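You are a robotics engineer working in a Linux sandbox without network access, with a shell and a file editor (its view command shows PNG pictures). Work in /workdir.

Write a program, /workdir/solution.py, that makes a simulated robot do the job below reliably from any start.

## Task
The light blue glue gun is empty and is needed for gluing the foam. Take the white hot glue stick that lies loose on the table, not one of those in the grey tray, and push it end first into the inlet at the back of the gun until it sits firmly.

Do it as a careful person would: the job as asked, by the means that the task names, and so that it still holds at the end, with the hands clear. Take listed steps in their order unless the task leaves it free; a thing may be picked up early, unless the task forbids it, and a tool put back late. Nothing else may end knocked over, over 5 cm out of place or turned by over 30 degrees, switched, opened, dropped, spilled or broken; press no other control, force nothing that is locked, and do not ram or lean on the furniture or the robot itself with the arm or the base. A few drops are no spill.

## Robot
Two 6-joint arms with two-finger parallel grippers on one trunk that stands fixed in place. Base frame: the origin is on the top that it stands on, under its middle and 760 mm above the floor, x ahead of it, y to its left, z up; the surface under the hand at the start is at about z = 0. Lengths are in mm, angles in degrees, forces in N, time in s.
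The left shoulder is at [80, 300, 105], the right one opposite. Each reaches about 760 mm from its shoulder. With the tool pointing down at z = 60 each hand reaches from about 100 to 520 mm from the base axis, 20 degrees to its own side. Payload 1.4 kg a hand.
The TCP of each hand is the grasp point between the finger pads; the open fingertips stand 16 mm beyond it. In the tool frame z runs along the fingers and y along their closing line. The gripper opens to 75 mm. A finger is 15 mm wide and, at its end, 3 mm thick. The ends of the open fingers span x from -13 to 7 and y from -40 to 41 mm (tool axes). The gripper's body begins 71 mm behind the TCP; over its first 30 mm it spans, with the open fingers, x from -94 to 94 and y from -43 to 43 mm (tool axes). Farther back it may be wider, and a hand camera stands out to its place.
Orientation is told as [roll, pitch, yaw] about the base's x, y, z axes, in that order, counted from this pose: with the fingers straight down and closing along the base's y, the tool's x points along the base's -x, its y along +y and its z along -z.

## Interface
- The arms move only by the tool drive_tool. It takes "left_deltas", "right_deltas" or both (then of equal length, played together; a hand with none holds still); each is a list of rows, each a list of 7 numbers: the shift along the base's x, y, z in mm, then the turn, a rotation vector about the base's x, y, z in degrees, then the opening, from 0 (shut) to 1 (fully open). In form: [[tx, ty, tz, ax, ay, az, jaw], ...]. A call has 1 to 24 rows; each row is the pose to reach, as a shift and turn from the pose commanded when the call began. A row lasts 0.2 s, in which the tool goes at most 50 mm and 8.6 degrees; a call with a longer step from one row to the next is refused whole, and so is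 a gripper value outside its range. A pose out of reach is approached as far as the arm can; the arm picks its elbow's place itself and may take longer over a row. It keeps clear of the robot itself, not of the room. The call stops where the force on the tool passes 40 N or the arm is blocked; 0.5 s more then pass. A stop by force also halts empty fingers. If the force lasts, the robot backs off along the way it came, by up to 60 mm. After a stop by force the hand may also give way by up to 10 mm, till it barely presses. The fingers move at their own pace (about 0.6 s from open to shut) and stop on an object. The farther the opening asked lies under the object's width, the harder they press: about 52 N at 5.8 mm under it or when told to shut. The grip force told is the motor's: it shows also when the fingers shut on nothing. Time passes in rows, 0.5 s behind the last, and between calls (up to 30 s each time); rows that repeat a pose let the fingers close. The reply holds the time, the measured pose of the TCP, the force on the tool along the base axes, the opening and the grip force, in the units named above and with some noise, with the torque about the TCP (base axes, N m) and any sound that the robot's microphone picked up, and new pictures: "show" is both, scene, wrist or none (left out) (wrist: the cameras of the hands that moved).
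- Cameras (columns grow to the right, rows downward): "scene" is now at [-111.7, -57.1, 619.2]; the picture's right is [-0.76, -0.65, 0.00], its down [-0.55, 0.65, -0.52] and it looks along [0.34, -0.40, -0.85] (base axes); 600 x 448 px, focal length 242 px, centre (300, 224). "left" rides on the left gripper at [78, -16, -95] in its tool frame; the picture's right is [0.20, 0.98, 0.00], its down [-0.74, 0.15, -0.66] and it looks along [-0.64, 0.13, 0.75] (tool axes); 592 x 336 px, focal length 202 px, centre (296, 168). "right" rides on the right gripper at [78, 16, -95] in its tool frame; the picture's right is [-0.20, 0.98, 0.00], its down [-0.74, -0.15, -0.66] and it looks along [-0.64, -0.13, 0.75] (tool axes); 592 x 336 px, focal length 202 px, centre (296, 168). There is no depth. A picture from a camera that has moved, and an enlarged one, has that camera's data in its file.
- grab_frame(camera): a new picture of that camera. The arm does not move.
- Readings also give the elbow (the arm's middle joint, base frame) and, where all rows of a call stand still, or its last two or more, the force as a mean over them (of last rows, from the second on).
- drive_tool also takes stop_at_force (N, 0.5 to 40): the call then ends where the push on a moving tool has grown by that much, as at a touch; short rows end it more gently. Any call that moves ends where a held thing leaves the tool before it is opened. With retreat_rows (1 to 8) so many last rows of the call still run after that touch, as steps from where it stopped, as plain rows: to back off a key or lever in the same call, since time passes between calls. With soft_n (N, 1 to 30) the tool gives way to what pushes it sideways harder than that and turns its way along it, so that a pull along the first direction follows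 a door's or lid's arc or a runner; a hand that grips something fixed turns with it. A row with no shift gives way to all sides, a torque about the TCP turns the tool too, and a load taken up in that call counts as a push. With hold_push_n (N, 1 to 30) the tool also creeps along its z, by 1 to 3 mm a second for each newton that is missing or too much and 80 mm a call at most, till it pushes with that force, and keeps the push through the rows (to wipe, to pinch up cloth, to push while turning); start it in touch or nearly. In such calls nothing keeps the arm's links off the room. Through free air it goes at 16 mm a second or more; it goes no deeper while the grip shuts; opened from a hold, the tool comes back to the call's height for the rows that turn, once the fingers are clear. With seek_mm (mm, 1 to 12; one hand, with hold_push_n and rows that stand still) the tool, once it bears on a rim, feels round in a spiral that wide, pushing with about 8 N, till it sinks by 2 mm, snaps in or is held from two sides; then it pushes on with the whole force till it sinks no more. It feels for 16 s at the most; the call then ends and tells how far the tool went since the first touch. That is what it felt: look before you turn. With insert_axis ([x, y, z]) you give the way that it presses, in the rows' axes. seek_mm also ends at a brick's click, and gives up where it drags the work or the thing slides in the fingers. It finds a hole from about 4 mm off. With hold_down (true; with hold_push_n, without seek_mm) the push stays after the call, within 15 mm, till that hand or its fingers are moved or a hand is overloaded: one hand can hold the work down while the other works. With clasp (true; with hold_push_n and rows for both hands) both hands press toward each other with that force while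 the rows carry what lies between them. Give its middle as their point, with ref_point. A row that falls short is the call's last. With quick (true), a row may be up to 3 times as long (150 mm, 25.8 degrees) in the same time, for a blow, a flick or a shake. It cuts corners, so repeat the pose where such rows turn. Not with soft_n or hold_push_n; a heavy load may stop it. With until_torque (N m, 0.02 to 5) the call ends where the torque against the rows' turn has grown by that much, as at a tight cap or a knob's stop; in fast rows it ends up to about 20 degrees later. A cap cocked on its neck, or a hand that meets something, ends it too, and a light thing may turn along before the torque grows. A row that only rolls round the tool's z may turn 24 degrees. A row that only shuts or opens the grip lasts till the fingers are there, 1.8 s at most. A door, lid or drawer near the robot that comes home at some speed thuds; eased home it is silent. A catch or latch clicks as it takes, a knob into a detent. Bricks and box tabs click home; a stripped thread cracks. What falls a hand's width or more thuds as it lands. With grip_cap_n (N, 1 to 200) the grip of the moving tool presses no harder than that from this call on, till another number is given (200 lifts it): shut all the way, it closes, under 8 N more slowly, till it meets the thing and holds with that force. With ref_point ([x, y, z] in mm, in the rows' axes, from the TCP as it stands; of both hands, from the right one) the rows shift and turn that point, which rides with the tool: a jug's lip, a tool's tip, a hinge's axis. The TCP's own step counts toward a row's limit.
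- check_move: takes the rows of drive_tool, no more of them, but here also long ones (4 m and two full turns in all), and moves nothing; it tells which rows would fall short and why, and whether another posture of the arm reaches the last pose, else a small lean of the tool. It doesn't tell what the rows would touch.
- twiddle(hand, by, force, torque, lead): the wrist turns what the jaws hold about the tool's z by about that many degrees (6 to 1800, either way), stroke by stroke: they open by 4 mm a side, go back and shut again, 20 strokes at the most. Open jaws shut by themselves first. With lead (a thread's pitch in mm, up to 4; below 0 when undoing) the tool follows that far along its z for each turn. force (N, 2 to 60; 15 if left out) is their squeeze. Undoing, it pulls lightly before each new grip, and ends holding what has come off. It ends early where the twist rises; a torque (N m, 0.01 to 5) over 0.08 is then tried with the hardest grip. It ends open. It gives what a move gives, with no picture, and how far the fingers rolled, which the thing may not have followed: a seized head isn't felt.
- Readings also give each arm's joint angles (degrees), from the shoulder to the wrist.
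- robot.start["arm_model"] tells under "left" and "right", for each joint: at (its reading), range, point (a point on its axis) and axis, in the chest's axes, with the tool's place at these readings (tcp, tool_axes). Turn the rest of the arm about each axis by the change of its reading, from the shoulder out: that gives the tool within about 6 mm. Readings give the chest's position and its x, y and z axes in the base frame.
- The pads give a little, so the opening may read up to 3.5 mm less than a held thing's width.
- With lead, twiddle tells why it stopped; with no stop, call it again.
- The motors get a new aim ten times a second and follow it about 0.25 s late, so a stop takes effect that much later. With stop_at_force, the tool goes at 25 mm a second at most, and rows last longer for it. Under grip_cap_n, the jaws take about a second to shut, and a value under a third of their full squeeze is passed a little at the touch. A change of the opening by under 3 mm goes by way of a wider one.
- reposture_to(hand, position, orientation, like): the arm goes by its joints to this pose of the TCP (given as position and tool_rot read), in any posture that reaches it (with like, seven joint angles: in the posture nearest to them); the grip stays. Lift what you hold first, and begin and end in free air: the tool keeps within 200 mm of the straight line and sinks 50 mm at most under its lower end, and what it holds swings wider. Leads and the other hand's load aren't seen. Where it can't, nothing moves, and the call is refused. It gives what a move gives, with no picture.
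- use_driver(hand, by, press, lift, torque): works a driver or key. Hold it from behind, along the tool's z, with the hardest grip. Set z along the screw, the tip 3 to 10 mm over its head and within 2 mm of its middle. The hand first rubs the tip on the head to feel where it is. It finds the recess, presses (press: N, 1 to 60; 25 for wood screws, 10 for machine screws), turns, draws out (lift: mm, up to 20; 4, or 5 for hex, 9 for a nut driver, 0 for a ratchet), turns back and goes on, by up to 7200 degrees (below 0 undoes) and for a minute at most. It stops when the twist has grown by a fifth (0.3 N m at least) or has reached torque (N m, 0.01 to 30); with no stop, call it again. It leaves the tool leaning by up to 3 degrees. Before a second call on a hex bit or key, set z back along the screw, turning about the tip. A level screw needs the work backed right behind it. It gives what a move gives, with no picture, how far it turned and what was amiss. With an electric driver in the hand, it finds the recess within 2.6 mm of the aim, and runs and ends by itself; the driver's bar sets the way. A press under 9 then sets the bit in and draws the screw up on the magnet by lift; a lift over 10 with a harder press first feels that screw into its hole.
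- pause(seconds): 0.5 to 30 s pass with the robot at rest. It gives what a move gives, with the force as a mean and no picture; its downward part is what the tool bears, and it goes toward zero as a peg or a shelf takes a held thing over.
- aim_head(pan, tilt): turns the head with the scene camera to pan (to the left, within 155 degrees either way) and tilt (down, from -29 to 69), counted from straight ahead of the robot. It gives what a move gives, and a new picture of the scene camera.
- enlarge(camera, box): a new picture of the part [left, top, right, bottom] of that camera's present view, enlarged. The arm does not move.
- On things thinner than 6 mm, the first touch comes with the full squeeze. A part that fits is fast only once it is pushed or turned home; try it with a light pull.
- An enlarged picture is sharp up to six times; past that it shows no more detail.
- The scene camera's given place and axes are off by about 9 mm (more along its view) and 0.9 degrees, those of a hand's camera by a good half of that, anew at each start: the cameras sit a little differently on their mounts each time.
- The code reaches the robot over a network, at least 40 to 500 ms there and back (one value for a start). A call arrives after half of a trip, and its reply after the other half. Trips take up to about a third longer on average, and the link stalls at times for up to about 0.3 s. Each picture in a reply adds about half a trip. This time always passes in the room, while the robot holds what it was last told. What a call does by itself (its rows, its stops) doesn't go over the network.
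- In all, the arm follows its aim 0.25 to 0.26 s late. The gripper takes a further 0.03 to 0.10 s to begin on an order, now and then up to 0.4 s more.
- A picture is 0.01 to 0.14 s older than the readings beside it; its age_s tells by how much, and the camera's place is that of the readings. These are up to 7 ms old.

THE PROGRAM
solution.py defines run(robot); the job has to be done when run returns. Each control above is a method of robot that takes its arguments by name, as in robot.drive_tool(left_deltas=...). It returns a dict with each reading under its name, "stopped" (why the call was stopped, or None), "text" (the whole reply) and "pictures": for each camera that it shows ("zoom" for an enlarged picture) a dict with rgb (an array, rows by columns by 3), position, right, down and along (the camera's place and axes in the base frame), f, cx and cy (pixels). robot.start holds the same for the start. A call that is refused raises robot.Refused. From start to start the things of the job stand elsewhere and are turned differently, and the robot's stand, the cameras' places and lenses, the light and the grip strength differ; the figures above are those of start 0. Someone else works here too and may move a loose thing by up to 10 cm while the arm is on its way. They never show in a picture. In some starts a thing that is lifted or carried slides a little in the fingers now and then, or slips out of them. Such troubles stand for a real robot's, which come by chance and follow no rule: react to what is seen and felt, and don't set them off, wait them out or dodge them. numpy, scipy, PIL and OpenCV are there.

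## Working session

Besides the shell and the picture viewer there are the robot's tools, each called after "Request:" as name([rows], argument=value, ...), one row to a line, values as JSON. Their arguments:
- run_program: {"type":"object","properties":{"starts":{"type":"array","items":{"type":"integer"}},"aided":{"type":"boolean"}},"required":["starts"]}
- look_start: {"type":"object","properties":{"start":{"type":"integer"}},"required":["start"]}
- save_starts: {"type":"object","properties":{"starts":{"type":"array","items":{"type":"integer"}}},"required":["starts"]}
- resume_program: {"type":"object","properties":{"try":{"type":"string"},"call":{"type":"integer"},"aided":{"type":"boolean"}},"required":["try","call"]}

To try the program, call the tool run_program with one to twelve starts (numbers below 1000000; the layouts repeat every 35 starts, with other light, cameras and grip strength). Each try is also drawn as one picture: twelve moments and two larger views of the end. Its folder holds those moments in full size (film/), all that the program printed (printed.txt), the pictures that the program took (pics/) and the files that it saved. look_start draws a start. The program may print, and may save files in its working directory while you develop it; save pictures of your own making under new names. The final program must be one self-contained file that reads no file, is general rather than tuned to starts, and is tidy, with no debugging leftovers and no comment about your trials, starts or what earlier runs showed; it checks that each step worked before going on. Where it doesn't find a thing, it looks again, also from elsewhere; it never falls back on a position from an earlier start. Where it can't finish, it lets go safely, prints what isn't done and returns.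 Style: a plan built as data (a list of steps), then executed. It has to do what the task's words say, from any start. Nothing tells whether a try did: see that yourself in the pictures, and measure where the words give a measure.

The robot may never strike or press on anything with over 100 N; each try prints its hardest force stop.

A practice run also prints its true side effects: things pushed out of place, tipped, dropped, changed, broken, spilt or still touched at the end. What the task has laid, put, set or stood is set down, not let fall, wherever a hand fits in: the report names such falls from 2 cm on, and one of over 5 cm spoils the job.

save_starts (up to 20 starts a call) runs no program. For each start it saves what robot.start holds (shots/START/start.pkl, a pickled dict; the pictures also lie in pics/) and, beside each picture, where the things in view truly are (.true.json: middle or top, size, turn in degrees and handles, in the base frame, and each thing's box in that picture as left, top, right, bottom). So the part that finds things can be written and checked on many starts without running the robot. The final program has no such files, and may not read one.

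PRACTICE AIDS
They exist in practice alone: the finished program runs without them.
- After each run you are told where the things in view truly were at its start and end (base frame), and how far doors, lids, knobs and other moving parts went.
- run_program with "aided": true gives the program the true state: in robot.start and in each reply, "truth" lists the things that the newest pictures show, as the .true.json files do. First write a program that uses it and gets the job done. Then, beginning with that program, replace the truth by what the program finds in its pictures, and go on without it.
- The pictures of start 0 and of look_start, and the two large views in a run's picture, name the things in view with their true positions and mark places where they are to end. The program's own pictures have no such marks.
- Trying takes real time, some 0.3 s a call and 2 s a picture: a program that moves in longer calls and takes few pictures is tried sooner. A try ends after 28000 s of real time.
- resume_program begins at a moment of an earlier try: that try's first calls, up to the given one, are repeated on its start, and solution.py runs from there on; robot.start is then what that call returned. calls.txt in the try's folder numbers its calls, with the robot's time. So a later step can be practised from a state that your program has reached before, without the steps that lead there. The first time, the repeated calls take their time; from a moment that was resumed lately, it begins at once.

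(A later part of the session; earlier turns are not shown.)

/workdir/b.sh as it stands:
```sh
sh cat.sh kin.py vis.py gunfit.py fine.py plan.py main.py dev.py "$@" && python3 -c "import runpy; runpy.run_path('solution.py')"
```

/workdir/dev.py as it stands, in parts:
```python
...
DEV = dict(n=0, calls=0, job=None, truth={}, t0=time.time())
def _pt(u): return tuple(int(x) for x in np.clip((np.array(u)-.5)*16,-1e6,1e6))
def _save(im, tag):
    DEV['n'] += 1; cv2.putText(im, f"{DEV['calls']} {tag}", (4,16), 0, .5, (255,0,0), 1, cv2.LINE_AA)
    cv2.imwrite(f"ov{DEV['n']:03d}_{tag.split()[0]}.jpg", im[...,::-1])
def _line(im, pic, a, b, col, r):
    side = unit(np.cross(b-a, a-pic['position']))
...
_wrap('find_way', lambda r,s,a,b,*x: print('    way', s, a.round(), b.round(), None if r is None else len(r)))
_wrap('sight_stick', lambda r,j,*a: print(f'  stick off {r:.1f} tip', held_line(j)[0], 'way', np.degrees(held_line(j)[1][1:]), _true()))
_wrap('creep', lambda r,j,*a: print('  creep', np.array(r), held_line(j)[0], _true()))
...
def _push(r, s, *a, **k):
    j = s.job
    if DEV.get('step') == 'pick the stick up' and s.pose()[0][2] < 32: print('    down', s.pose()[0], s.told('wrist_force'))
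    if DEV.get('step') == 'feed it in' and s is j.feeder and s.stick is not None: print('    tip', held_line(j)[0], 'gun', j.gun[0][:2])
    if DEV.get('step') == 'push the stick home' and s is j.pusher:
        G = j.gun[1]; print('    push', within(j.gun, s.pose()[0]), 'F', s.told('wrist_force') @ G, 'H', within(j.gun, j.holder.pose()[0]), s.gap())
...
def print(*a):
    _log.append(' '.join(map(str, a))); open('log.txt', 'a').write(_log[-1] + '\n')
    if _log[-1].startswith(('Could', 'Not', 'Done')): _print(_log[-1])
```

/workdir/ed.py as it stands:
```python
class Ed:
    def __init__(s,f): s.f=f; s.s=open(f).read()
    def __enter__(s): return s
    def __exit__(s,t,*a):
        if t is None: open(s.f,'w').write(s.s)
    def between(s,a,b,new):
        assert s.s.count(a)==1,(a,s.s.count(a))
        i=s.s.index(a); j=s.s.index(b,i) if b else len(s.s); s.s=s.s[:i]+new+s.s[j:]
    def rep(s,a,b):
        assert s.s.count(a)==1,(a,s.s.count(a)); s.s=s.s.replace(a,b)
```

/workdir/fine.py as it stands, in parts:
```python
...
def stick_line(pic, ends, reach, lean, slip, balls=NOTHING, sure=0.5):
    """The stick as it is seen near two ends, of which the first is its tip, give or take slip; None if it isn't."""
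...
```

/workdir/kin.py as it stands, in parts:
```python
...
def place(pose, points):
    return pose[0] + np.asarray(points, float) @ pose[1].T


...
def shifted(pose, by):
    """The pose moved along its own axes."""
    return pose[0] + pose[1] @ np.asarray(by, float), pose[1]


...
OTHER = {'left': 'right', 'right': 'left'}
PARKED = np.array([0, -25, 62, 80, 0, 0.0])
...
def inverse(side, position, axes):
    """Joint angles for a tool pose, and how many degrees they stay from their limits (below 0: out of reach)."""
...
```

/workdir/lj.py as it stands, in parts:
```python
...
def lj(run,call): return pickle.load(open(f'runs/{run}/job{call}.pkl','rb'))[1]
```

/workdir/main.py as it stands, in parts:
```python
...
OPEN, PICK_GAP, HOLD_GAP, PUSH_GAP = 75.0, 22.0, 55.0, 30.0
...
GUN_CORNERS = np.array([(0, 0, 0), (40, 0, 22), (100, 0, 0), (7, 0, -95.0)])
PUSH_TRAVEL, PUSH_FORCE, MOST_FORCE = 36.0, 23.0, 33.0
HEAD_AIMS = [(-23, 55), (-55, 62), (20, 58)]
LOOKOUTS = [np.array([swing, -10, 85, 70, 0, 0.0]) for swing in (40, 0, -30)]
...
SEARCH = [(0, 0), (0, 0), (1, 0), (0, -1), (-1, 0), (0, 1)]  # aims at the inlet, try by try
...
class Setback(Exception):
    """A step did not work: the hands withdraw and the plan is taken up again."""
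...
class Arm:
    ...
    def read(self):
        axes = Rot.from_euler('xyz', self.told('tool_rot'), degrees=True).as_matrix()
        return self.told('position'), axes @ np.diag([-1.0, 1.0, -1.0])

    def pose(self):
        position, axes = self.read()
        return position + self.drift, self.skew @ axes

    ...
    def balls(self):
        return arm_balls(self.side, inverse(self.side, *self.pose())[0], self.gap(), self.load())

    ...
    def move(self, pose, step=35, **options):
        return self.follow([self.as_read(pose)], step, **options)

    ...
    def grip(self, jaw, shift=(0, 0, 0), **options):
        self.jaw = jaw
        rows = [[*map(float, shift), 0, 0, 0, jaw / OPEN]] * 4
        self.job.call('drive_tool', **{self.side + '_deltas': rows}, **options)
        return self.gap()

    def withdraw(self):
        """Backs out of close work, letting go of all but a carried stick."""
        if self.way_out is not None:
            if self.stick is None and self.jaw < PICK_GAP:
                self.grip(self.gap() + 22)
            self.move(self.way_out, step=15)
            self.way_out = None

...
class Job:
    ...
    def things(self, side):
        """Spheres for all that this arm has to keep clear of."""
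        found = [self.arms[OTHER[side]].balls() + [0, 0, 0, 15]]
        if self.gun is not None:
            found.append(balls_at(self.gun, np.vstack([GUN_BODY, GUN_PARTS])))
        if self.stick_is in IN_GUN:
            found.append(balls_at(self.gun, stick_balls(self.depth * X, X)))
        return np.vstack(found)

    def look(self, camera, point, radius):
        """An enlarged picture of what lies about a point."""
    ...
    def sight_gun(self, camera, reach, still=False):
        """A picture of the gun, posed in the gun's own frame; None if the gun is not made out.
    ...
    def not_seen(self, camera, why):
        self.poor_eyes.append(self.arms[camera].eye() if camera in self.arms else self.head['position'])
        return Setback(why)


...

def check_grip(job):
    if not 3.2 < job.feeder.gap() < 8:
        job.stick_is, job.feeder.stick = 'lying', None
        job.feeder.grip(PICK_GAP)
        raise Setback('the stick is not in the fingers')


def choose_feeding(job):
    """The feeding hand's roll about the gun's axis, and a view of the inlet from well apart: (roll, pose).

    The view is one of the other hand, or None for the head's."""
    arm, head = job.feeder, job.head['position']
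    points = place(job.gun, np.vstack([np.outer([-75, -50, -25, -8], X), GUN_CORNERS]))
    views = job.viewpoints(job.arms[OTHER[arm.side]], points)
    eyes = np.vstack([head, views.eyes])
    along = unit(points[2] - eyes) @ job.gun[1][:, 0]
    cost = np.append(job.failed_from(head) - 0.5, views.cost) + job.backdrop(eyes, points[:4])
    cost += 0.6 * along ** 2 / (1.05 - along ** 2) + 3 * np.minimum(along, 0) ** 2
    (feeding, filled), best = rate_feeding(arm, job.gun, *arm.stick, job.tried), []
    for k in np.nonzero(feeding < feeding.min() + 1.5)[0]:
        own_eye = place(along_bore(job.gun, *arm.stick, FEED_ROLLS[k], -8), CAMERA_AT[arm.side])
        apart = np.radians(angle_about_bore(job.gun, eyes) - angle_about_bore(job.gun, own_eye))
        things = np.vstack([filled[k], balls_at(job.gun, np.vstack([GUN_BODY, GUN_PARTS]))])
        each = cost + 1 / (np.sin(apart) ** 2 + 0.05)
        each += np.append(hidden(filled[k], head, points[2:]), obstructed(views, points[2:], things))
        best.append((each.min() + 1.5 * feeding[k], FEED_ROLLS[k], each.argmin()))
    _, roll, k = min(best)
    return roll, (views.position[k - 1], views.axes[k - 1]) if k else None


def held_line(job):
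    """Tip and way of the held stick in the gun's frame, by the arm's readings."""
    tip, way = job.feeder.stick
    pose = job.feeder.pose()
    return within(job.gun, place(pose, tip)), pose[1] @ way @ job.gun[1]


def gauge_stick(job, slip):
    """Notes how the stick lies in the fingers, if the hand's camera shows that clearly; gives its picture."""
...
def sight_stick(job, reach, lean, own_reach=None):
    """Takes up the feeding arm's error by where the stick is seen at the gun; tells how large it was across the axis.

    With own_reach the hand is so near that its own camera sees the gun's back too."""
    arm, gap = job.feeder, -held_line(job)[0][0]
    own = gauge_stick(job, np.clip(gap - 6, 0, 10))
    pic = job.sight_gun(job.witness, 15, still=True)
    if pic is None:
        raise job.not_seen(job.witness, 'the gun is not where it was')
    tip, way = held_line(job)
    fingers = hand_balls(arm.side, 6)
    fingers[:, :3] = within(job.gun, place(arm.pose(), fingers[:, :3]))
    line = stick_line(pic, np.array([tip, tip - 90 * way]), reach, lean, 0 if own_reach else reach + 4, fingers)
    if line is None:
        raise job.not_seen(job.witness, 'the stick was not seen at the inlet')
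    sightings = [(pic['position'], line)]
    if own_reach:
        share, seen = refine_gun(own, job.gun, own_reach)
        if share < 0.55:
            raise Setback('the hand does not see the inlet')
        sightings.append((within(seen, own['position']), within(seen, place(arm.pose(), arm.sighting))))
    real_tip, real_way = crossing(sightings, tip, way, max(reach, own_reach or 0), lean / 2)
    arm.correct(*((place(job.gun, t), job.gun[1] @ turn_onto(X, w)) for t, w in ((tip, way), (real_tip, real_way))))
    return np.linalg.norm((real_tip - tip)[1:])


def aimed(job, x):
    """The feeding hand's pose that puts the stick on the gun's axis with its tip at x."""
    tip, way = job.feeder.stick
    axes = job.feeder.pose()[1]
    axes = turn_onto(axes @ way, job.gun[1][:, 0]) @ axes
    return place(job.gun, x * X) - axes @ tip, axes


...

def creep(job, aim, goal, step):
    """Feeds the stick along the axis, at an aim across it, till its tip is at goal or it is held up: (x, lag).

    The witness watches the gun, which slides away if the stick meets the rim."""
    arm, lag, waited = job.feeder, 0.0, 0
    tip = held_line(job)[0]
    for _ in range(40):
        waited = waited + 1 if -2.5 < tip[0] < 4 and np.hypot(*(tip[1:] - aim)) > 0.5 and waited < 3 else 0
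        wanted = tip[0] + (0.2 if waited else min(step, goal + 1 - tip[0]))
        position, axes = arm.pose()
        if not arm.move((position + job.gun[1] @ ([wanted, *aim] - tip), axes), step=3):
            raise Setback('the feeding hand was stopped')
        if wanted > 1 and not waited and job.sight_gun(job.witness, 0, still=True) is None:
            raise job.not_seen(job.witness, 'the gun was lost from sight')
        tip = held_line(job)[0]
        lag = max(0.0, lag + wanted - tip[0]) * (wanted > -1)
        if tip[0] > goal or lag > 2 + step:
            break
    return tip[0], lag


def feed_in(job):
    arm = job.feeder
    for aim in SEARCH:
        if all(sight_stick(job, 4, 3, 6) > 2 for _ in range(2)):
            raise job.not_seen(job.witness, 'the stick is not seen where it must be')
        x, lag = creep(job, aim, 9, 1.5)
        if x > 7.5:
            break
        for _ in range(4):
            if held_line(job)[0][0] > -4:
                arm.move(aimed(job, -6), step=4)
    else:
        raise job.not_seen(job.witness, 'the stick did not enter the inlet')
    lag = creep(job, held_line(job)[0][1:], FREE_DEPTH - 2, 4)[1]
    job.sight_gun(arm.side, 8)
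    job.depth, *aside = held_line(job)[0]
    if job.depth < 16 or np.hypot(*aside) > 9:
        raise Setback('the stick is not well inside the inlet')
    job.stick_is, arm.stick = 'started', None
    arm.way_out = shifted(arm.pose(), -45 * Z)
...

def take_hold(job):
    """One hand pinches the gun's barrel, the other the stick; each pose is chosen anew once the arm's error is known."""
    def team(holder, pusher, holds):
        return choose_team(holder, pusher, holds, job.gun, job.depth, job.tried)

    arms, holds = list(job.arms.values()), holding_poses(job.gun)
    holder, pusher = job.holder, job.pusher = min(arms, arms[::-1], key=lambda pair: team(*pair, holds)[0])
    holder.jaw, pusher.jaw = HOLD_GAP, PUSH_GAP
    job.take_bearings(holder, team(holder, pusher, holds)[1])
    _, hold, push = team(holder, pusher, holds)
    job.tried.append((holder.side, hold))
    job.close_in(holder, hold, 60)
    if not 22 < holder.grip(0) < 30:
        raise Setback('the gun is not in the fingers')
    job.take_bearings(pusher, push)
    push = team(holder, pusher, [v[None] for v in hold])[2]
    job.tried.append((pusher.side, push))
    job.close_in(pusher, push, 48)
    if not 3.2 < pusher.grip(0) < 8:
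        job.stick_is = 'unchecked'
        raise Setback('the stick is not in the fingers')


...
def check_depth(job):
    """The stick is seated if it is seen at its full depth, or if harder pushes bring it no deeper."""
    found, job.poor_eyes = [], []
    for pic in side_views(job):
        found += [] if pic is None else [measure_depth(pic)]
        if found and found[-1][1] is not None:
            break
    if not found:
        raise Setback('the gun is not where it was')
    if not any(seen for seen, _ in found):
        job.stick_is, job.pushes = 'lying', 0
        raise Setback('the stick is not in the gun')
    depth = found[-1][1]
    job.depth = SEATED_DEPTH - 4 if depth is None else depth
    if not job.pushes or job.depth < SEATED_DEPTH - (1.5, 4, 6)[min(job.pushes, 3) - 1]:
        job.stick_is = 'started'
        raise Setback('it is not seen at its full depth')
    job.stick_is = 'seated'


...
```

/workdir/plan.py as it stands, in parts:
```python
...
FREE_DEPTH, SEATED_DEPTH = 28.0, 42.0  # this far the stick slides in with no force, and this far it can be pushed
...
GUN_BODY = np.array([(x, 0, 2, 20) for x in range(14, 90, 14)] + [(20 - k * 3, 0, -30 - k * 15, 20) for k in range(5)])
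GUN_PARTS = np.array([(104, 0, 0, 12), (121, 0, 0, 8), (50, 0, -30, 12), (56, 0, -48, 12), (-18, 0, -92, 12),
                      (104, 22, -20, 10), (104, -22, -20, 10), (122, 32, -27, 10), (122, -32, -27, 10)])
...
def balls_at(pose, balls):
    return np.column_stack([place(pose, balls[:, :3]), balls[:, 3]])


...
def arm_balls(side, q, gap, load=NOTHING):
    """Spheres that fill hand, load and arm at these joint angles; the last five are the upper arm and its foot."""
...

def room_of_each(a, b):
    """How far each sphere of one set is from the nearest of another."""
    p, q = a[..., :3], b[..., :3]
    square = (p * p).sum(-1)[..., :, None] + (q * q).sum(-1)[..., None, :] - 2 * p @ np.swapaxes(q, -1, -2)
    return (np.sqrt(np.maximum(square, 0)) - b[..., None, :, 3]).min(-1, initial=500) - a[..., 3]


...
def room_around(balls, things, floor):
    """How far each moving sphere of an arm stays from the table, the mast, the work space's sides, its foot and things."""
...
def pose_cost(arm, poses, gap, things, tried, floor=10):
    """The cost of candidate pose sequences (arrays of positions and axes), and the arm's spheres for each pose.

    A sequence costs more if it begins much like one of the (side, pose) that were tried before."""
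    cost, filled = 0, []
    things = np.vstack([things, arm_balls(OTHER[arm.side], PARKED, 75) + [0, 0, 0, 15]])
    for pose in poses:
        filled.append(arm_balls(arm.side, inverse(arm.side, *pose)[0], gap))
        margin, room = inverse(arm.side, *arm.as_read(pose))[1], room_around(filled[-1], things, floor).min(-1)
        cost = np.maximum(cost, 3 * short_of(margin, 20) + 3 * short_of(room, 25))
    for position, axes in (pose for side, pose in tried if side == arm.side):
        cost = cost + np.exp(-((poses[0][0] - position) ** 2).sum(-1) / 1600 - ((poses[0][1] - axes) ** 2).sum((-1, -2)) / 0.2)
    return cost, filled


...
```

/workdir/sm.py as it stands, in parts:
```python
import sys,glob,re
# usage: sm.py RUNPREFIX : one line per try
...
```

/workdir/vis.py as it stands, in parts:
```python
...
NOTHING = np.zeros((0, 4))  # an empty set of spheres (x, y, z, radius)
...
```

Request:
run_program(starts=[77,87,91,86], aided=true)

```text
start 77: the program ran to its end; ended at 399 s after 312 calls; force stops 0; side effects: none; picture: runs/034_start77/film.png
truly, at the start (base frame, mm): glue gun inlet top [234.0, -147.0, 69.0], turned -80.0 degrees; bamboo board middle [311.0, 284.0, 8.0], turned -97.0 degrees; long foam slab middle [515.0, 270.0, 11.0], turned -96.0 degrees; glue gun plug middle [508.0, -370.0, 45.0], turned -90.0 degrees; glue gun cord middle [298.0, -346.0, 6.0]; card fence middle [250.0, 300.0, 16.0], turned -126.0 degrees; felt pen middle [251.0, 237.0, 21.0], turned -37.0 degrees; foam crumb middle [458.0, 152.0, 3.0], turned -75.0 degrees; pen cap middle [490.0, -167.0, 10.0], turned 179.0 degrees; pen cap middle [520.0, -171.0, 10.0], turned 180.0 degrees; socket switch middle [587.0, -370.0, 38.0], turned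 to -11.0 degrees (shut -11.0, open 11.0); glue gun middle [228.0, -165.0, 53.0], turned 73.0 degrees; pen cap middle [550.0, -167.0, 10.0], turned -180.0 degrees; wiggle eye middle [607.0, 276.0, 6.0], turned -90.0 degrees; foam wing middle [610.0, 346.0, 5.0], turned -110.0 degrees; foam wing middle [617.0, 311.0, 5.0], turned 75.0 degrees
truly, at the end (base frame, mm): hot glue stick middle [226.0, -183.0, 98.0], turned 136.0 degrees; glue gun inlet top [237.0, -141.0, 69.0], turned -80.0 degrees; card fence middle [250.0, 300.0, 16.0], turned -126.0 degrees; felt pen middle [251.0, 237.0, 21.0], turned -37.0 degrees; bamboo board middle [311.0, 284.0, 8.0], turned -97.0 degrees; pen cap middle [204.0, 174.0, 22.0], turned -37.0 degrees; glue gun middle [232.0, -159.0, 53.0], turned 73.0 degrees; glue gun trigger middle [234.0, -151.0, 29.0], turned to -0.0 degrees (shut 0.0, open 24.0); glue gun cord middle [298.0, -345.0, 6.0]
truly, parts that move: socket switch turns from -11 (shut) to 11 (open) degrees: -11 at the start, -11 to -11 on the way, -11 at the end; glue gun trigger turns from 0 (shut) to 24 (open) degrees: -0 at the start, -0 to -0 on the way, -0 at the end; wire stand turns from 0 (shut) to 125 (open) degrees: -0 at the start, -0 to -0 on the way, -0 at the end
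Could not bring the stick behind the inlet: the right arm found no free way.
Could not feed it in: the stick did not enter the inlet.
Could not bring the stick behind the inlet: the right arm found no free way.
Could not bring the stick behind the inlet: it has to be taken anew.
Done: the stick sits firmly in the gun.

start 87: the program ran to its end; ended at 554 s after 473 calls; force stops 0; side effects: none; picture: runs/034_start87/film.png
truly, at the start (base frame, mm): glue gun inlet top [346.0, -156.0, 69.0], turned -100.0 degrees; bamboo board middle [361.0, 284.0, 8.0], turned -97.0 degrees; glue gun cord middle [348.0, -342.0, 6.0]; card fence middle [300.0, 300.0, 16.0], turned -126.0 degrees; glue gun middle [335.0, -171.0, 53.0], turned 53.0 degrees; felt pen middle [301.0, 237.0, 21.0], turned -37.0 degrees; glue gun trigger middle [340.0, -165.0, 29.0], turned to -0.0 degrees (shut 0.0, open 24.0); glue gun plug middle [558.0, -370.0, 45.0], turned -90.0 degrees; long foam slab middle [565.0, 270.0, 11.0], turned -96.0 degrees; wire stand middle [373.0, -121.0, 9.0], turned to -0.0 degrees (shut 0.0, open 125.0); foam crumb middle [545.0, 398.0, 3.0], turned -25.0 degrees; foam crumb middle [508.0, 152.0, 3.0], turned -75.0 degrees; pen cap middle [254.0, 174.0, 22.0], turned -37.0 degrees; pen cap middle [540.0, -167.0, 10.0], turned 179.0 degrees; pen cap middle [570.0, -171.0, 10.0], turned 180.0 degrees; hot glue stick middle [430.0, -85.0, 7.0], turned -5.0 degrees
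truly, at the end (base frame, mm): hot glue stick middle [318.0, -188.0, 100.0], turned 113.0 degrees; glue gun inlet top [347.0, -152.0, 69.0], turned -101.0 degrees; card fence middle [300.0, 300.0, 16.0], turned -126.0 degrees; felt pen middle [301.0, 237.0, 21.0], turned -37.0 degrees; glue gun middle [335.0, -167.0, 53.0], turned 52.0 degrees; pen cap middle [254.0, 174.0, 22.0], turned -37.0 degrees; bamboo board middle [361.0, 284.0, 8.0], turned -97.0 degrees; glue gun trigger middle [340.0, -160.0, 29.0], turned to -0.0 degrees (shut 0.0, open 24.0); glue gun cord middle [349.0, -340.0, 6.0]
truly, parts that move: glue gun trigger turns from 0 (shut) to 24 (open) degrees: -0 at the start, -0 to -0 on the way, -0 at the end; wire stand turns from 0 (shut) to 125 (open) degrees: -0 at the start, -0 to 0.1 on the way, -0 at the end
Could not line it up with the inlet: the hand does not see the inlet.
Could not feed it in: the stick did not enter the inlet.
Could not bring the stick behind the inlet: the stick is held too near an end.
Could not feed it in: the stick did not enter the inlet.
Done: the stick sits firmly in the gun.

start 91: the program ran to its end; ended at 156 s after 111 calls; force stops 0; side effects: none; picture: runs/034_start91/film.png
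truly, at the start (base frame, mm): hot glue stick middle [56.0, -78.0, 4.0], turned 62.0 degrees; glue gun inlet top [247.0, -63.0, 69.0], turned -62.0 degrees; bamboo board middle [361.0, 234.0, 8.0], turned -97.0 degrees; glue gun cord middle [346.0, -356.0, 6.0]; card fence middle [300.0, 250.0, 16.0], turned -126.0 degrees; felt pen middle [301.0, 187.0, 21.0], turned -37.0 degrees; foam crumb middle [545.0, 348.0, 3.0], turned -25.0 degrees; pen cap middle [540.0, -217.0, 10.0], turned 179.0 degrees; hot glue stick middle [430.0, -135.0, 7.0], turned -5.0 degrees; hot glue stick middle [446.0, -137.0, 7.0], turned -4.0 degrees; glue stick tray middle [455.0, -135.0, 8.0], turned -94.0 degrees; hot glue stick middle [462.0, -135.0, 7.0], turned -3.0 degrees; hot glue stick middle [478.0, -137.0, 7.0], turned -5.0 degrees; long foam slab middle [565.0, 220.0, 11.0], turned -96.0 degrees; glue gun plug middle [558.0, -420.0, 45.0], turned -90.0 degrees; pen cap middle [570.0, -221.0, 10.0], turned 180.0 degrees
truly, at the end (base frame, mm): hot glue stick middle [249.0, -100.0, 97.0], turned 152.0 degrees; glue gun inlet top [249.0, -58.0, 69.0], turned -62.0 degrees; card fence middle [300.0, 250.0, 16.0], turned -126.0 degrees; felt pen middle [301.0, 187.0, 21.0], turned -37.0 degrees; bamboo board middle [361.0, 234.0, 8.0], turned -97.0 degrees; glue gun cord middle [346.0, -354.0, 6.0]; glue gun middle [249.0, -77.0, 53.0], turned 91.0 degrees; pen cap middle [254.0, 124.0, 22.0], turned -37.0 degrees
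truly, parts that move: glue gun trigger turns from 0 (shut) to 24 (open) degrees: -0 at the start, -0 to -0 on the way, -0 at the end; wire stand turns from 0 (shut) to 125 (open) degrees: -0 at the start, -0 to 0.1 on the way, -0 at the end
Done: the stick sits firmly in the gun.

start 86: the program ran to its end; ended at 168 s after 123 calls; force stops 0; side effects: none; picture: runs/034_start86/film.png
truly, at the start (base frame, mm): glue gun inlet top [315.0, -240.0, 69.0], turned -90.0 degrees; glue gun middle [307.0, -257.0, 53.0], turned 63.0 degrees; glue gun trigger middle [311.0, -250.0, 29.0], turned to -0.0 degrees (shut 0.0, open 24.0); bamboo board middle [361.0, 234.0, 8.0], turned -97.0 degrees; card fence middle [300.0, 250.0, 16.0], turned -126.0 degrees; wire stand middle [336.0, -201.0, 9.0], turned to -0.0 degrees (shut 0.0, open 125.0); glue gun cord middle [345.0, -401.0, 6.0]; felt pen middle [301.0, 187.0, 21.0], turned -37.0 degrees; pen cap middle [540.0, -217.0, 10.0], turned 179.0 degrees; foam crumb middle [545.0, 348.0, 3.0], turned -25.0 degrees; hot glue stick middle [430.0, -135.0, 7.0], turned -5.0 degrees; hot glue stick middle [446.0, -137.0, 7.0], turned -4.0 degrees; glue stick tray middle [455.0, -135.0, 8.0], turned -94.0 degrees; hot glue stick middle [462.0, -135.0, 7.0], turned -3.0 degrees; hot glue stick middle [478.0, -137.0, 7.0], turned -5.0 degrees; long foam slab middle [565.0, 220.0, 11.0], turned -96.0 degrees
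truly, at the end (base frame, mm): hot glue stick middle [294.0, -278.0, 100.0], turned 124.0 degrees; glue gun inlet top [317.0, -238.0, 69.0], turned -91.0 degrees; glue gun middle [308.0, -255.0, 53.0], turned 62.0 degrees; glue gun trigger middle [312.0, -248.0, 29.0], turned to -0.0 degrees (shut 0.0, open 24.0); card fence middle [300.0, 250.0, 16.0], turned -126.0 degrees; wire stand middle [338.0, -199.0, 9.0], turned to -0.0 degrees (shut 0.0, open 125.0); glue gun cord middle [345.0, -400.0, 6.0]; felt pen middle [301.0, 187.0, 21.0], turned -37.0 degrees; bamboo board middle [361.0, 234.0, 8.0], turned -97.0 degrees; ruler middle [212.0, -140.0, 1.0], turned -87.0 degrees; pen cap middle [254.0, 124.0, 22.0], turned -37.0 degrees
truly, parts that move: glue gun trigger turns from 0 (shut) to 24 (open) degrees: -0 at the start, -0 to -0 on the way, -0 at the end; wire stand turns from 0 (shut) to 125 (open) degrees: -0 at the start, -0 to 0.1 on the way, -0 at the end
Done: the stick sits firmly in the gun.
```

```bash
cd /workdir && python3 sm.py 034 | cut -c1-220
```

```text
034_start77 L7 pick ['0.4 l -8 48 -8', '0.5 l -8 48 -8', '2.3 l -8 52 -8', '2.4 l -8 52 -8'] creep 1.1 1.6 1. 0.7 0.7 1.4 7.8 16.4 gun moved 7 turn 0 depth ['0 0'] true 39.3 calls/t/real 308 395.9 609 | Done: the
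       bring the stick behind the inlet: the right arm found no free way.
       feed it in: the stick did not enter the inlet.
       bring the stick behind the inlet: the right arm found no free way.
       bring the stick behind the inlet: it has to be taken anew.
034_start86 L16 pick ['0.5 l -16 44 0', '0.5 l -16 44 0'] creep 11.4 27.7 gun moved 2 turn -1 depth ['0 0'] true 35.9 calls/t/real 118 164.2 258 | Done: the
034_start87 L17 pick ['0.8 l 0 52 8', '0.9 l 0 52 8', '1.5 l -16 44 -8', '1.5 l -16 44 -8'] creep 2.6 3.6 3.8 3.3 3.8 3.2 2.2 4.5 3.9 3.9 3.9 4.3 10. 26.8 gun moved 4 turn -1 depth ['0 0'] true 35.8 calls/t/real 468 549.
       line it up with the inlet: the hand does not see the inlet.
       feed it in: the stick did not enter the inlet.
       bring the stick behind the inlet: the stick is held too near an end.
       feed it in: the stick did not enter the inlet.
034_start91 L21 pick ['0.3 l -8 48 -8', '0.3 l -8 48 -8'] creep 9. 26.7 gun moved 4 turn 1 depth ['0 0'] true 41.0 calls/t/real 106 151.5 254 | Done: the
```

```bash
cd /workdir; for s in 77 87; do echo "-- $s"; grep -E "^    view|stick off|creep|Could" runs/034_start$s/log.txt | uniq | sed -E 's/ (gun|stick) \[-?[0-9]+, [^]]*\]//g; s/ +/ /g; s/\[ /[/g; s/ D .*//; s/stick off//; s/in-gun/T/; s/Could not//' | awk '{printf "%s |", $0} /creep|:/{print ""}' | cut -c1-330; done
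```

```text
-- 77
 view -40.0 [('hand', -3, 0.48)] | bring the stick behind the inlet: the right arm found no free way. |
 view -50.0 [('hand', -17, 0.69)] | view 0.0 [('head', 37, 0.42)] |  16.3 tip [-41.6 10.5 -10.3] way [3.7 -2.7] T [-38.2 6.1 -10.9] |  9.0 tip [-14.5 -4.8 -6.6] way [-1.3 -1.9] T [-12.2 -0.2 -0.7] |  4.0 tip [-8.7 0.2 4.6] way [-0.7 -1.1] T [-7. 2.4 6.8] |  1.3 tip [-4.5 -0.3 1.2] way [-1. -1.] T [-3. 0.5 2.3] | creep [1.1 3.7] 
  0.9 tip [-4.6 -1.6 2.6] way [-0.5 -0.5] T [-3.5 -0.8 1.9] | creep [1.6 3.8] [1.6 -0.4 -0.3] T [1.6 3. -1.8] |
  0.2 tip [-5.4 -0.3 2.3] way [-0.4 -0.5] T [-3.8 0.2 1.7] | creep [1. 3.7] [1. 0.3 0.2] T [1.4 3.9 -1.9] |
  0.5 tip [-5.1 -0.5 2.3] way [-0.5 0. ] T [-3.9 -0.1 0.4] | creep [0.7 4.2] [0.7 0.3 -0.8] T [2. 3.9 -2.8] |
  0.7 tip [-4.8 0.7 1.8] way [-0.5 -0.1] T [-3.4 1.1 0.8] | creep [0.7 4. ] [0.7 -1.4 -0.4] T [2.7 1.1 -2.2] |
  0.6 tip [-4.8 -0.6 1. ] way [-0.3 0.1] T [-2.6 0.2 0.1] | creep [1.4 4.4] [1.4 -0.5 1. ] T [2.6 2.3 -1. ] |
 feed it in: the stick did not enter the inlet. |
 view -50.0 [('hand', -17, 0.69)] | bring the stick behind the inlet: the right arm found no free way. |
 bring the stick behind the inlet: it has to be taken anew. |
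 view -30.0 [('hand', -15, 0.64)] |  7.0 tip [-33.7 -7.5 -3.4] way [-4.8 -1.1] T [-33.9 2.4 -20.2] |  22.1 tip [-13.9 5.9 -21.5] way [0.5 -0.8] T [-11.6 4.4 -16.3] |  2.1 tip [-9.1 1.5 2.5] way [-0.1 0.6] T [-6.9 1.1 5.6] |  0.5 tip [-6.6 -0.1 2.1] way [0.5 -1. ] T [-4.5 -0.5 4.9] | creep [7.8 4.2] [7.8 -0.1 -0.5] T [9.1 -1.5 2.
 creep [16.4 8.1] [16.4 -0.5 -0.5] T [17.3 -0.6 3.4] |
-- 87
 view -60.0 [('hand', -14, 0.6)] |  6.3 tip [-36.8 -7.6 -0.3] way [-2.6 -0.4] T [-37.6 -4.8 -3.1] | line it up with the inlet: the hand does not see the inlet. |
 view -30.0 [('hand', -18, 0.64)] |  10.8 tip [-36.1 -11.5 -1.9] way [-2.2 -0.5] T [-32.2 -8.4 -1.6] |  3.1 tip [-12. 2.9 -2.3] way [0.2 -0.6] T [-12.8 3.8 -3.6] |  1.8 tip [-9.8 -0.6 2.2] way [-0.6 0.9] T [-10.9 0.5 0.3] |  0.7 tip [-4.9 0.3 -0.9] way [0.2 0.3] T [-4.4 1.3 -1.2] | creep [2.6 4.7] [2.6 -0.1 -0.2] T [2.1 1.9 -0.2
  1.6 tip [-4.8 -0.1 2.9] way [-0.2 -0.2] T [-5.1 0.3 3.2] | creep [3.6 3.9] [3.6 0.6 0.1] T [2.2 2.7 -1.4] |
  0.3 tip [-5.8 -0.6 0. ] way [0.4 -0.1] T [-5.7 -0.1 0.3] | creep [3.8 3.6] [3.8 0.7 -0.1] T [1.7 3.5 -1.7] |
  0.0 tip [-4.3 1.5 2.6] way [-0.2 -0.1] T [-3.7 2.3 3. ] | creep [3.3 3.7] [3.3 -0.2 -1.6] T [2.2 2.9 -3.8] |
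  0.1 tip [-5.6 -0. 2.7] way [-0.7 0.2] T [-4.4 1.7 2.5] | creep [3.8 4.6] [3.8 -2.1 -0.5] T [2.6 1.3 -2.3] |
  0.3 tip [-6.2 0.4 0.8] way [0.3 0.8] T [-5.6 1.3 0.4] | creep [3.2 3.6] [3.2 -0.7 0.7] T [2. 1.3 -1.5] |
 feed it in: the stick did not enter the inlet. |
 view -80.0 [('hand', 21, 0.16)] | bring the stick behind the inlet: the stick is held too near an end. |
 view -50.0 [('hand', -14, 0.6)] |  1.3 tip [-36.1 -0.4 -1.9] way [-0.5 -0.1] T [-33.5 0.4 -2.6] |  1.9 tip [-15.9 1.2 -0.8] way [-0.1 0.4] T [-13.6 1.6 -1.7] |  0.5 tip [-8.4 0.3 0.5] way [-0. 0.6] T [-7.3 0.9 -0.9] |  0.6 tip [-5.6 -0. 1.1] way [0.1 0.2] T [-4.5 0.5 -0. ] | creep [2.2 3.9] [2.2 -0.3 0.6] T [2. 1.1 0.9] |
  2.1 tip [-3.3 -0.3 2.5] way [-0.1 -0. ] T [-2.9 -0.5 1.1] |  0.0 tip [-3.2 -0.3 2.4] way [-0.1 -0. ] T [-3.5 -0.5 2. ] | creep [4.5 4. ] [4.5 -0.4 0.4] T [2.1 1.1 -2.7] |
  0.6 tip [-8.8 -0.8 0.9] way [-0.1 0.2] T [-8.5 -0.2 0.7] | creep [3.9 3.5] [3.9 0.9 0. ] T [2.2 2.5 -2.6] |
  0.4 tip [-5.9 0.3 0.4] way [-0.1 0.1] T [-5.5 1. -0.8] | creep [3.9 3.7] [3.9 -0.1 -0.8] T [1.6 1.9 -3. ] |
  0.3 tip [-6.6 0.7 -0.6] way [-0.2 -0.1] T [-6.1 0.4 -1.2] | creep [3.9 3.8] [3.9 -0.7 1. ] T [2.1 1.7 -1.4] |
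  0.4 tip [-7.4 0.2 0.9] way [0.1 0.3] T [-7.3 0.4 0.4] | creep [4.3 3.7] [4.3 -0.2 1.5] T [2.1 1.7 -1.4] |
 feed it in: the stick did not enter the inlet. |
 view -20.0 [('hand', -51, 0.77)] |  6.3 tip [-34. -6.3 -3.5] way [0.3 -0.1] T [-34.1 -6.7 -3. ] |  1.7 tip [-15.7 2.2 -1. ] way [-0.4 -0.4] T [-15.3 1.3 -0.5] |  1.0 tip [-10.1 -0.6 0.9] way [0.3 -0.4] T [-10.4 -1.5 0.6] |  0.3 tip [-3.2 -0.8 -0.6] way [0.7 -0.3] T [-3.3 -0.6 -1.7] | creep [10. 2.2] [10. -0.5 0.1] T [8.9 0.2 -0
 creep [26.8 2.4] [26.8 -1.1 -0.4] T [24.7 0.3 -1.1] |
```

```bash
cd /workdir; cat lj.py; grep -E "== bring|way right" runs/034_start77/log.txt | sed -E 's/ +/ /g' | cut -c1-100 | head -8; grep "way right" runs/031_start41/log.txt | grep None | sed -E 's/ +/ /g'
```

```text
import sys,types,pickle
import main
from main import *
m=sys.modules['devstate']=types.ModuleType('devstate'); m.Job,m.Arm=main.Job,main.Arm
np.set_printoptions(precision=1,suppress=True,linewidth=200)
def lj(run,call): return pickle.load(open(f'runs/{run}/job{call}.pkl','rb'))[1]
 way right [ 0. 25. 73. 82. 0. 0.] [ 0. -25. 62. 80. 0. 0.] 17
== bring the stick behind the inlet (call 29, t 42.1, real 61) gun [228, -165, 53, 73, 0] stick [41,
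 way right [ -0. -24. 62. 80. 0. 0.] [ 4. -5. 99. 82. 21. 53.] 17
 way right [ 2. -7. 90. 81. 17. 42.] [ 4. -5. 99. 82. 21. 53.] 4
 way right [ 2. -7. 90. 81. 17. 42.] [ 4. -5. 99. 82. 21. 53.] 4
 way right [ 2. -7. 90. 82. 17. 42.] [ 0. -25. 62. 80. 0. 0.] 14
 way right [ 2. -7. 90. 82. 17. 42.] [ 0. -25. 62. 80. 0. 0.] 14
 way right [ 1. -7. 87. 81. 16. 37.] [ 0. -25. 62. 80. 0. 0.] 14
 way right [ 0. -24. 61. 80. -1. 0.] [ 77. -40. 109. 77. -20. 43.] None
```

```bash
cd /workdir && awk '/== bring/{f=1} f{print} /== find the glue/{if(f) exit}' runs/034_start77/log.txt | grep -E "!|bias|way left" | sed -E 's/ +/ /g' | cut -c1-220 | head -14; cat > t.py <<'E'
from lj import *
import glob,re
c=[int(x) for x in re.findall(r'== clear the view \(call (\d+)',open('runs/034_start77/log.txt').read())][1]
j=lj('034_start77',c)
l,r=j.arms['left'],j.arms['right']
ql,qr=inverse('left',*l.read())[0],inverse('right',*r.read())[0]
print(ql,qr,l.drift,r.drift, j.reading['text'][:400])
bl,br=arm_balls('left',ql,6),arm_balls('right',qr,75)
d=np.linalg.norm(bl[:,None,:3]-br[None,:,:3],axis=-1)-bl[:,None,3]-br[None,:,3]
for k in np.argsort(d.ravel())[:5]:
    a,b=np.unravel_index(k,d.shape); print(a,b,d[a,b].round(1),bl[a],br[b])
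print(room_around(br,NOTHING,20).min(), room_around(br,NOTHING,20).argmin())
E
python3 t.py
```

```text
 way left [-92. 41. 64. 67. -9. -3.] [-89. 28. 76. 54. 12. 20.] 8
 bias left [ 22.1 23. -20.7] [ 7. 0.1 -1.2]
 way left [-89. 28. 75. 55. 11. 19.] [-86. 29. 81. 9. 24. 21.] 13
 ! 35 ['right hand out of reach, approached as far as the arm can: row 12 (row 12: the arm would meet the other arm; s']
 ! 36 ['right hand out of reach, approached as far as the arm can: row 1 (row 1: the arm would meet the other arm; sho']
 ! 37 ['right hand out of reach, approached as far as the arm can: row 1 (row 1: the arm would meet the other arm; sho']
 ! 39 ['right hand out of reach, approached as far as the arm can: row 1 (row 1: the arm would meet the other arm; sho']
 ! 40 ['right hand out of reach, approached as far as the arm can: row 2 (row 2: the arm would meet the other arm; sho']
 way left [-86. 29. 81. 8. 24. 21.] [ 0. -25. 62. 80. 0. 0.] 38
[-86.2  28.6  81.3   8.4  24.   21.4] [ 2.5 -6.7 89.8 81.5 16.8 41.8] [ 22.1  23.  -20.7] [0. 0. 0.] time: 55.1
left_position: [179.7, -264.7, 170.2]
left_tool_rot: [49.2, -48.6, -116.5]
left_wrist_force: [-0.1, 0.4, 0.6]
left_moment: [0.05, -0.01, 0.02]
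left_finger_gap: 5.4
left_finger_force: 58.0
left_joint angles: [86.2, 28.6, 0.0, 81.3, 8.3, 114.0, -21.4]
left_elbow: [71.5, 153.4, 337.7]
right_position: [309.7, -212.9, 230.8]
right_tool_rot: [22.6, -0.7, -37.1]
right_wrist_force: [1.2, -0.4, 
30 48 -3.8 [  97.3 -252.8  251.1   21. ] [  64.6 -299.8  236.1   42. ]
23 48 1.7 [ 116.4 -270.5  240.7   16. ] [  64.6 -299.8  236.1   42. ]
27 48 16.5 [ 107.  -233.3  226.4   21. ] [  64.6 -299.8  236.1   42. ]
30 47 17.1 [  97.3 -252.8  251.1   21. ] [  56.9 -300.1  301.6   42. ]
31 48 17.8 [ 119.1 -247.2  264.1   21. ] [  64.6 -299.8  236.1   42. ]
108.54772966145612 49
```

```bash
cd /workdir && python3 - <<'E'
from ed import Ed
with Ed('plan.py') as e:
    e.rep("""    things = np.vstack([things, arm_balls(OTHER[arm.side], PARKED, 75) + [0, 0, 0, 15]])
""","""    things = np.vstack([things, both_ways(arm_balls(OTHER[arm.side], PARKED, 75), arm.drift)])
""")
    e.rep("def room_of_each(a, b):",'''def both_ways(balls, shift):
    """The other arm's spheres with a margin, and again shifted to where the readings, which keep the arms apart, have them."""
    return np.vstack([balls + [0, 0, 0, 15], balls + [*shift, 5]])


def room_of_each(a, b):''')
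with Ed('main.py') as e:
    e.rep("""        found = [self.arms[OTHER[side]].balls() + [0, 0, 0, 15]]
""","""        other = self.arms[OTHER[side]]
        found = [both_ways(other.balls(), self.arms[side].drift - other.drift)]
""")
    e.rep("np.vstack([filled[k], balls_at(job.gun, np.vstack([GUN_BODY, GUN_PARTS]))])","np.vstack([both_ways(filled[k], -arm.drift), balls_at(job.gun, np.vstack([GUN_BODY, GUN_PARTS]))])")
    e.between("def creep(job, aim, goal, step):","def take_hold(job):",'''def creep(job, aim, goal, step):
    """Feeds the stick on, at an aim across the axis, till its tip is at goal or it is held up: (x, lag).

    The joints have play, and the gun slides if the stick meets the rim: so each step is taken by sight."""
    arm, lag, waited = job.feeder, 0.0, 0
    tip = held_line(job)[0]
    for _ in range(30):
        waited = waited + 1 if -3 < tip[0] < 4 and np.hypot(*(tip[1:] - aim)) > 0.5 and waited < 3 else 0
        wanted = tip[0] + (0.2 if waited else min(step, goal + 1 - tip[0]))
        position, axes = arm.pose()
        if not arm.move((position + job.gun[1] @ ([wanted, *aim] - tip), axes), step=3):
            raise Setback('the feeding hand was stopped')
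        sight_stick(job, 4, 3, 6)
        tip = held_line(job)[0]
        lag = max(0.0, lag + wanted - tip[0]) * (wanted > -1)
        if tip[0] > goal or lag > 3 + step:
            break
    return tip[0], lag


def feed_in(job):
    arm = job.feeder
    for aim in SEARCH:
        sight_stick(job, 5, 4, 8)
        if creep(job, aim, 8, 1.5)[0] > 7:
            break
        for _ in range(4):
            if held_line(job)[0][0] > -3:
                arm.move(aimed(job, -5), step=4)
    else:
        raise job.not_seen(job.witness, 'the stick did not enter the inlet')
    job.depth, lag = creep(job, held_line(job)[0][1:], FREE_DEPTH - 2, 4)
    if job.depth < 14:
        raise Setback('the stick jammed in the inlet')
    job.stick_is, arm.stick = 'started', None
    arm.way_out = shifted(arm.pose(), -45 * Z)
    arm.grip(PICK_GAP, -lag * job.gun[1][:, 0])
    arm.withdraw()


''')
    e.rep("""    line = stick_line(pic, np.array([tip, tip - 90 * way]), reach, lean, 0 if own_reach else reach + 4, fingers)
""","""    line = stick_line(pic, tip - np.outer([max(0, -gap), 90], way), reach, lean, 0 if own_reach else reach + 4, fingers)
""")
    e.rep("    own = gauge_stick(job, np.clip(gap - 6, 0, 10))\n","""    own = job.look(arm.side, place(job.gun, -8 * X), 55)
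    if gap > 7:
        gauge_stick(job, own, min(gap - 6, 10))
""")
    e.rep("    arm, gap = job.feeder, -held_line(job)[0][0]\n","    check_grip(job)\n    arm, gap = job.feeder, -held_line(job)[0][0]\n")
E
grep -n "gauge_stick" main.py dev.py | cut -c1-120
```

```text
main.py:403:    gauge_stick(job, 14)
main.py:443:def gauge_stick(job, slip):
main.py:468:        gauge_stick(job, own, min(gap - 6, 10))
main.py:504:    gauge_stick(job, 14)
dev.py:36:_wrap('gauge_stick', lambda r,j,s: print('    out', round(float((j.feeder.stick[0]-PICK_POINT)@j.feeder.stick[
```

```bash
cd /workdir && python3 - <<'E'
from ed import Ed
with Ed('main.py') as e:
    e.rep("""    own = job.look(arm.side, place(job.gun, -8 * X), 55)
    if gap > 7:
        gauge_stick(job, own, min(gap - 6, 10))
""","    own = gauge_stick(job, np.clip(gap - 6, 0, 10))\n")
    e.rep("    check_grip(job)\n    arm, gap = job.feeder, -held_line(job)[0][0]\n","    arm, gap = job.feeder, -held_line(job)[0][0]\n")
    e.rep("""        sight_stick(job, 4, 3, 6)
        tip = held_line(job)[0]
        lag""","""        if tip[0] < ENTERED:
            sight_stick(job, 4, 3, 6)
        else:
            job.sight_gun(job.witness, 0, still=True)
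        tip = held_line(job)[0]
        lag""")
    e.rep("        if creep(job, aim, 8, 1.5)[0] > 7:\n","        if creep(job, aim, ENTERED, 1.5)[0] > ENTERED:\n")
    e.rep("so each step is taken by sight","so the steps at the rim are taken by sight")
    e.rep("PUSH_TRAVEL, PUSH_FORCE, MOST_FORCE = 36.0, 23.0, 33.0\n","ENTERED = 7.0  # the tip cannot be this far beyond the inlet's face unless it is in the bore\nPUSH_TRAVEL, PUSH_FORCE, MOST_FORCE = 36.0, 23.0, 33.0\n")
    e.rep("(1.5, 4, 6)[min(job.pushes, 3) - 1]","min(2.5 + job.pushes, 6)")
with Ed('dev.py') as e:
    e.rep("    if DEV.get('step') == 'feed it in' and s is j.feeder and s.stick is not None: print('    tip', held_line(j)[0], 'gun', j.gun[0][:2])\n","")
    e.rep("def _save(im, tag):\n    DEV['n'] += 1;","def _save(im, tag):\n    DEV['n'] += 1\n    if DEV.get('step') == 'feed it in' and DEV['n'] % 13 > 3: return\n   ")
E
sh b.sh; cat > fl.sh <<'E'
# usage: fl.sh RUN : compact feed log
grep -E "^    view|stick off|creep|Could" runs/$1*/log.txt | uniq | sed -E 's/ (gun|stick) \[-?[0-9]+, [^]]*\]//g; s/ +/ /g; s/\[ /[/g; s/ D .*//; s/ stick off ([0-9.]+) tip /(\1)/; s/ way \[[^]]*\]//; s/ in-gun \[[^]]*\]//; s/Could not//; s/\. / /g' | awk '{printf "%s ", $0} /creep|:/{print ""}' | cut -c1-${2:-420}
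E
```

```text
(no output)
```

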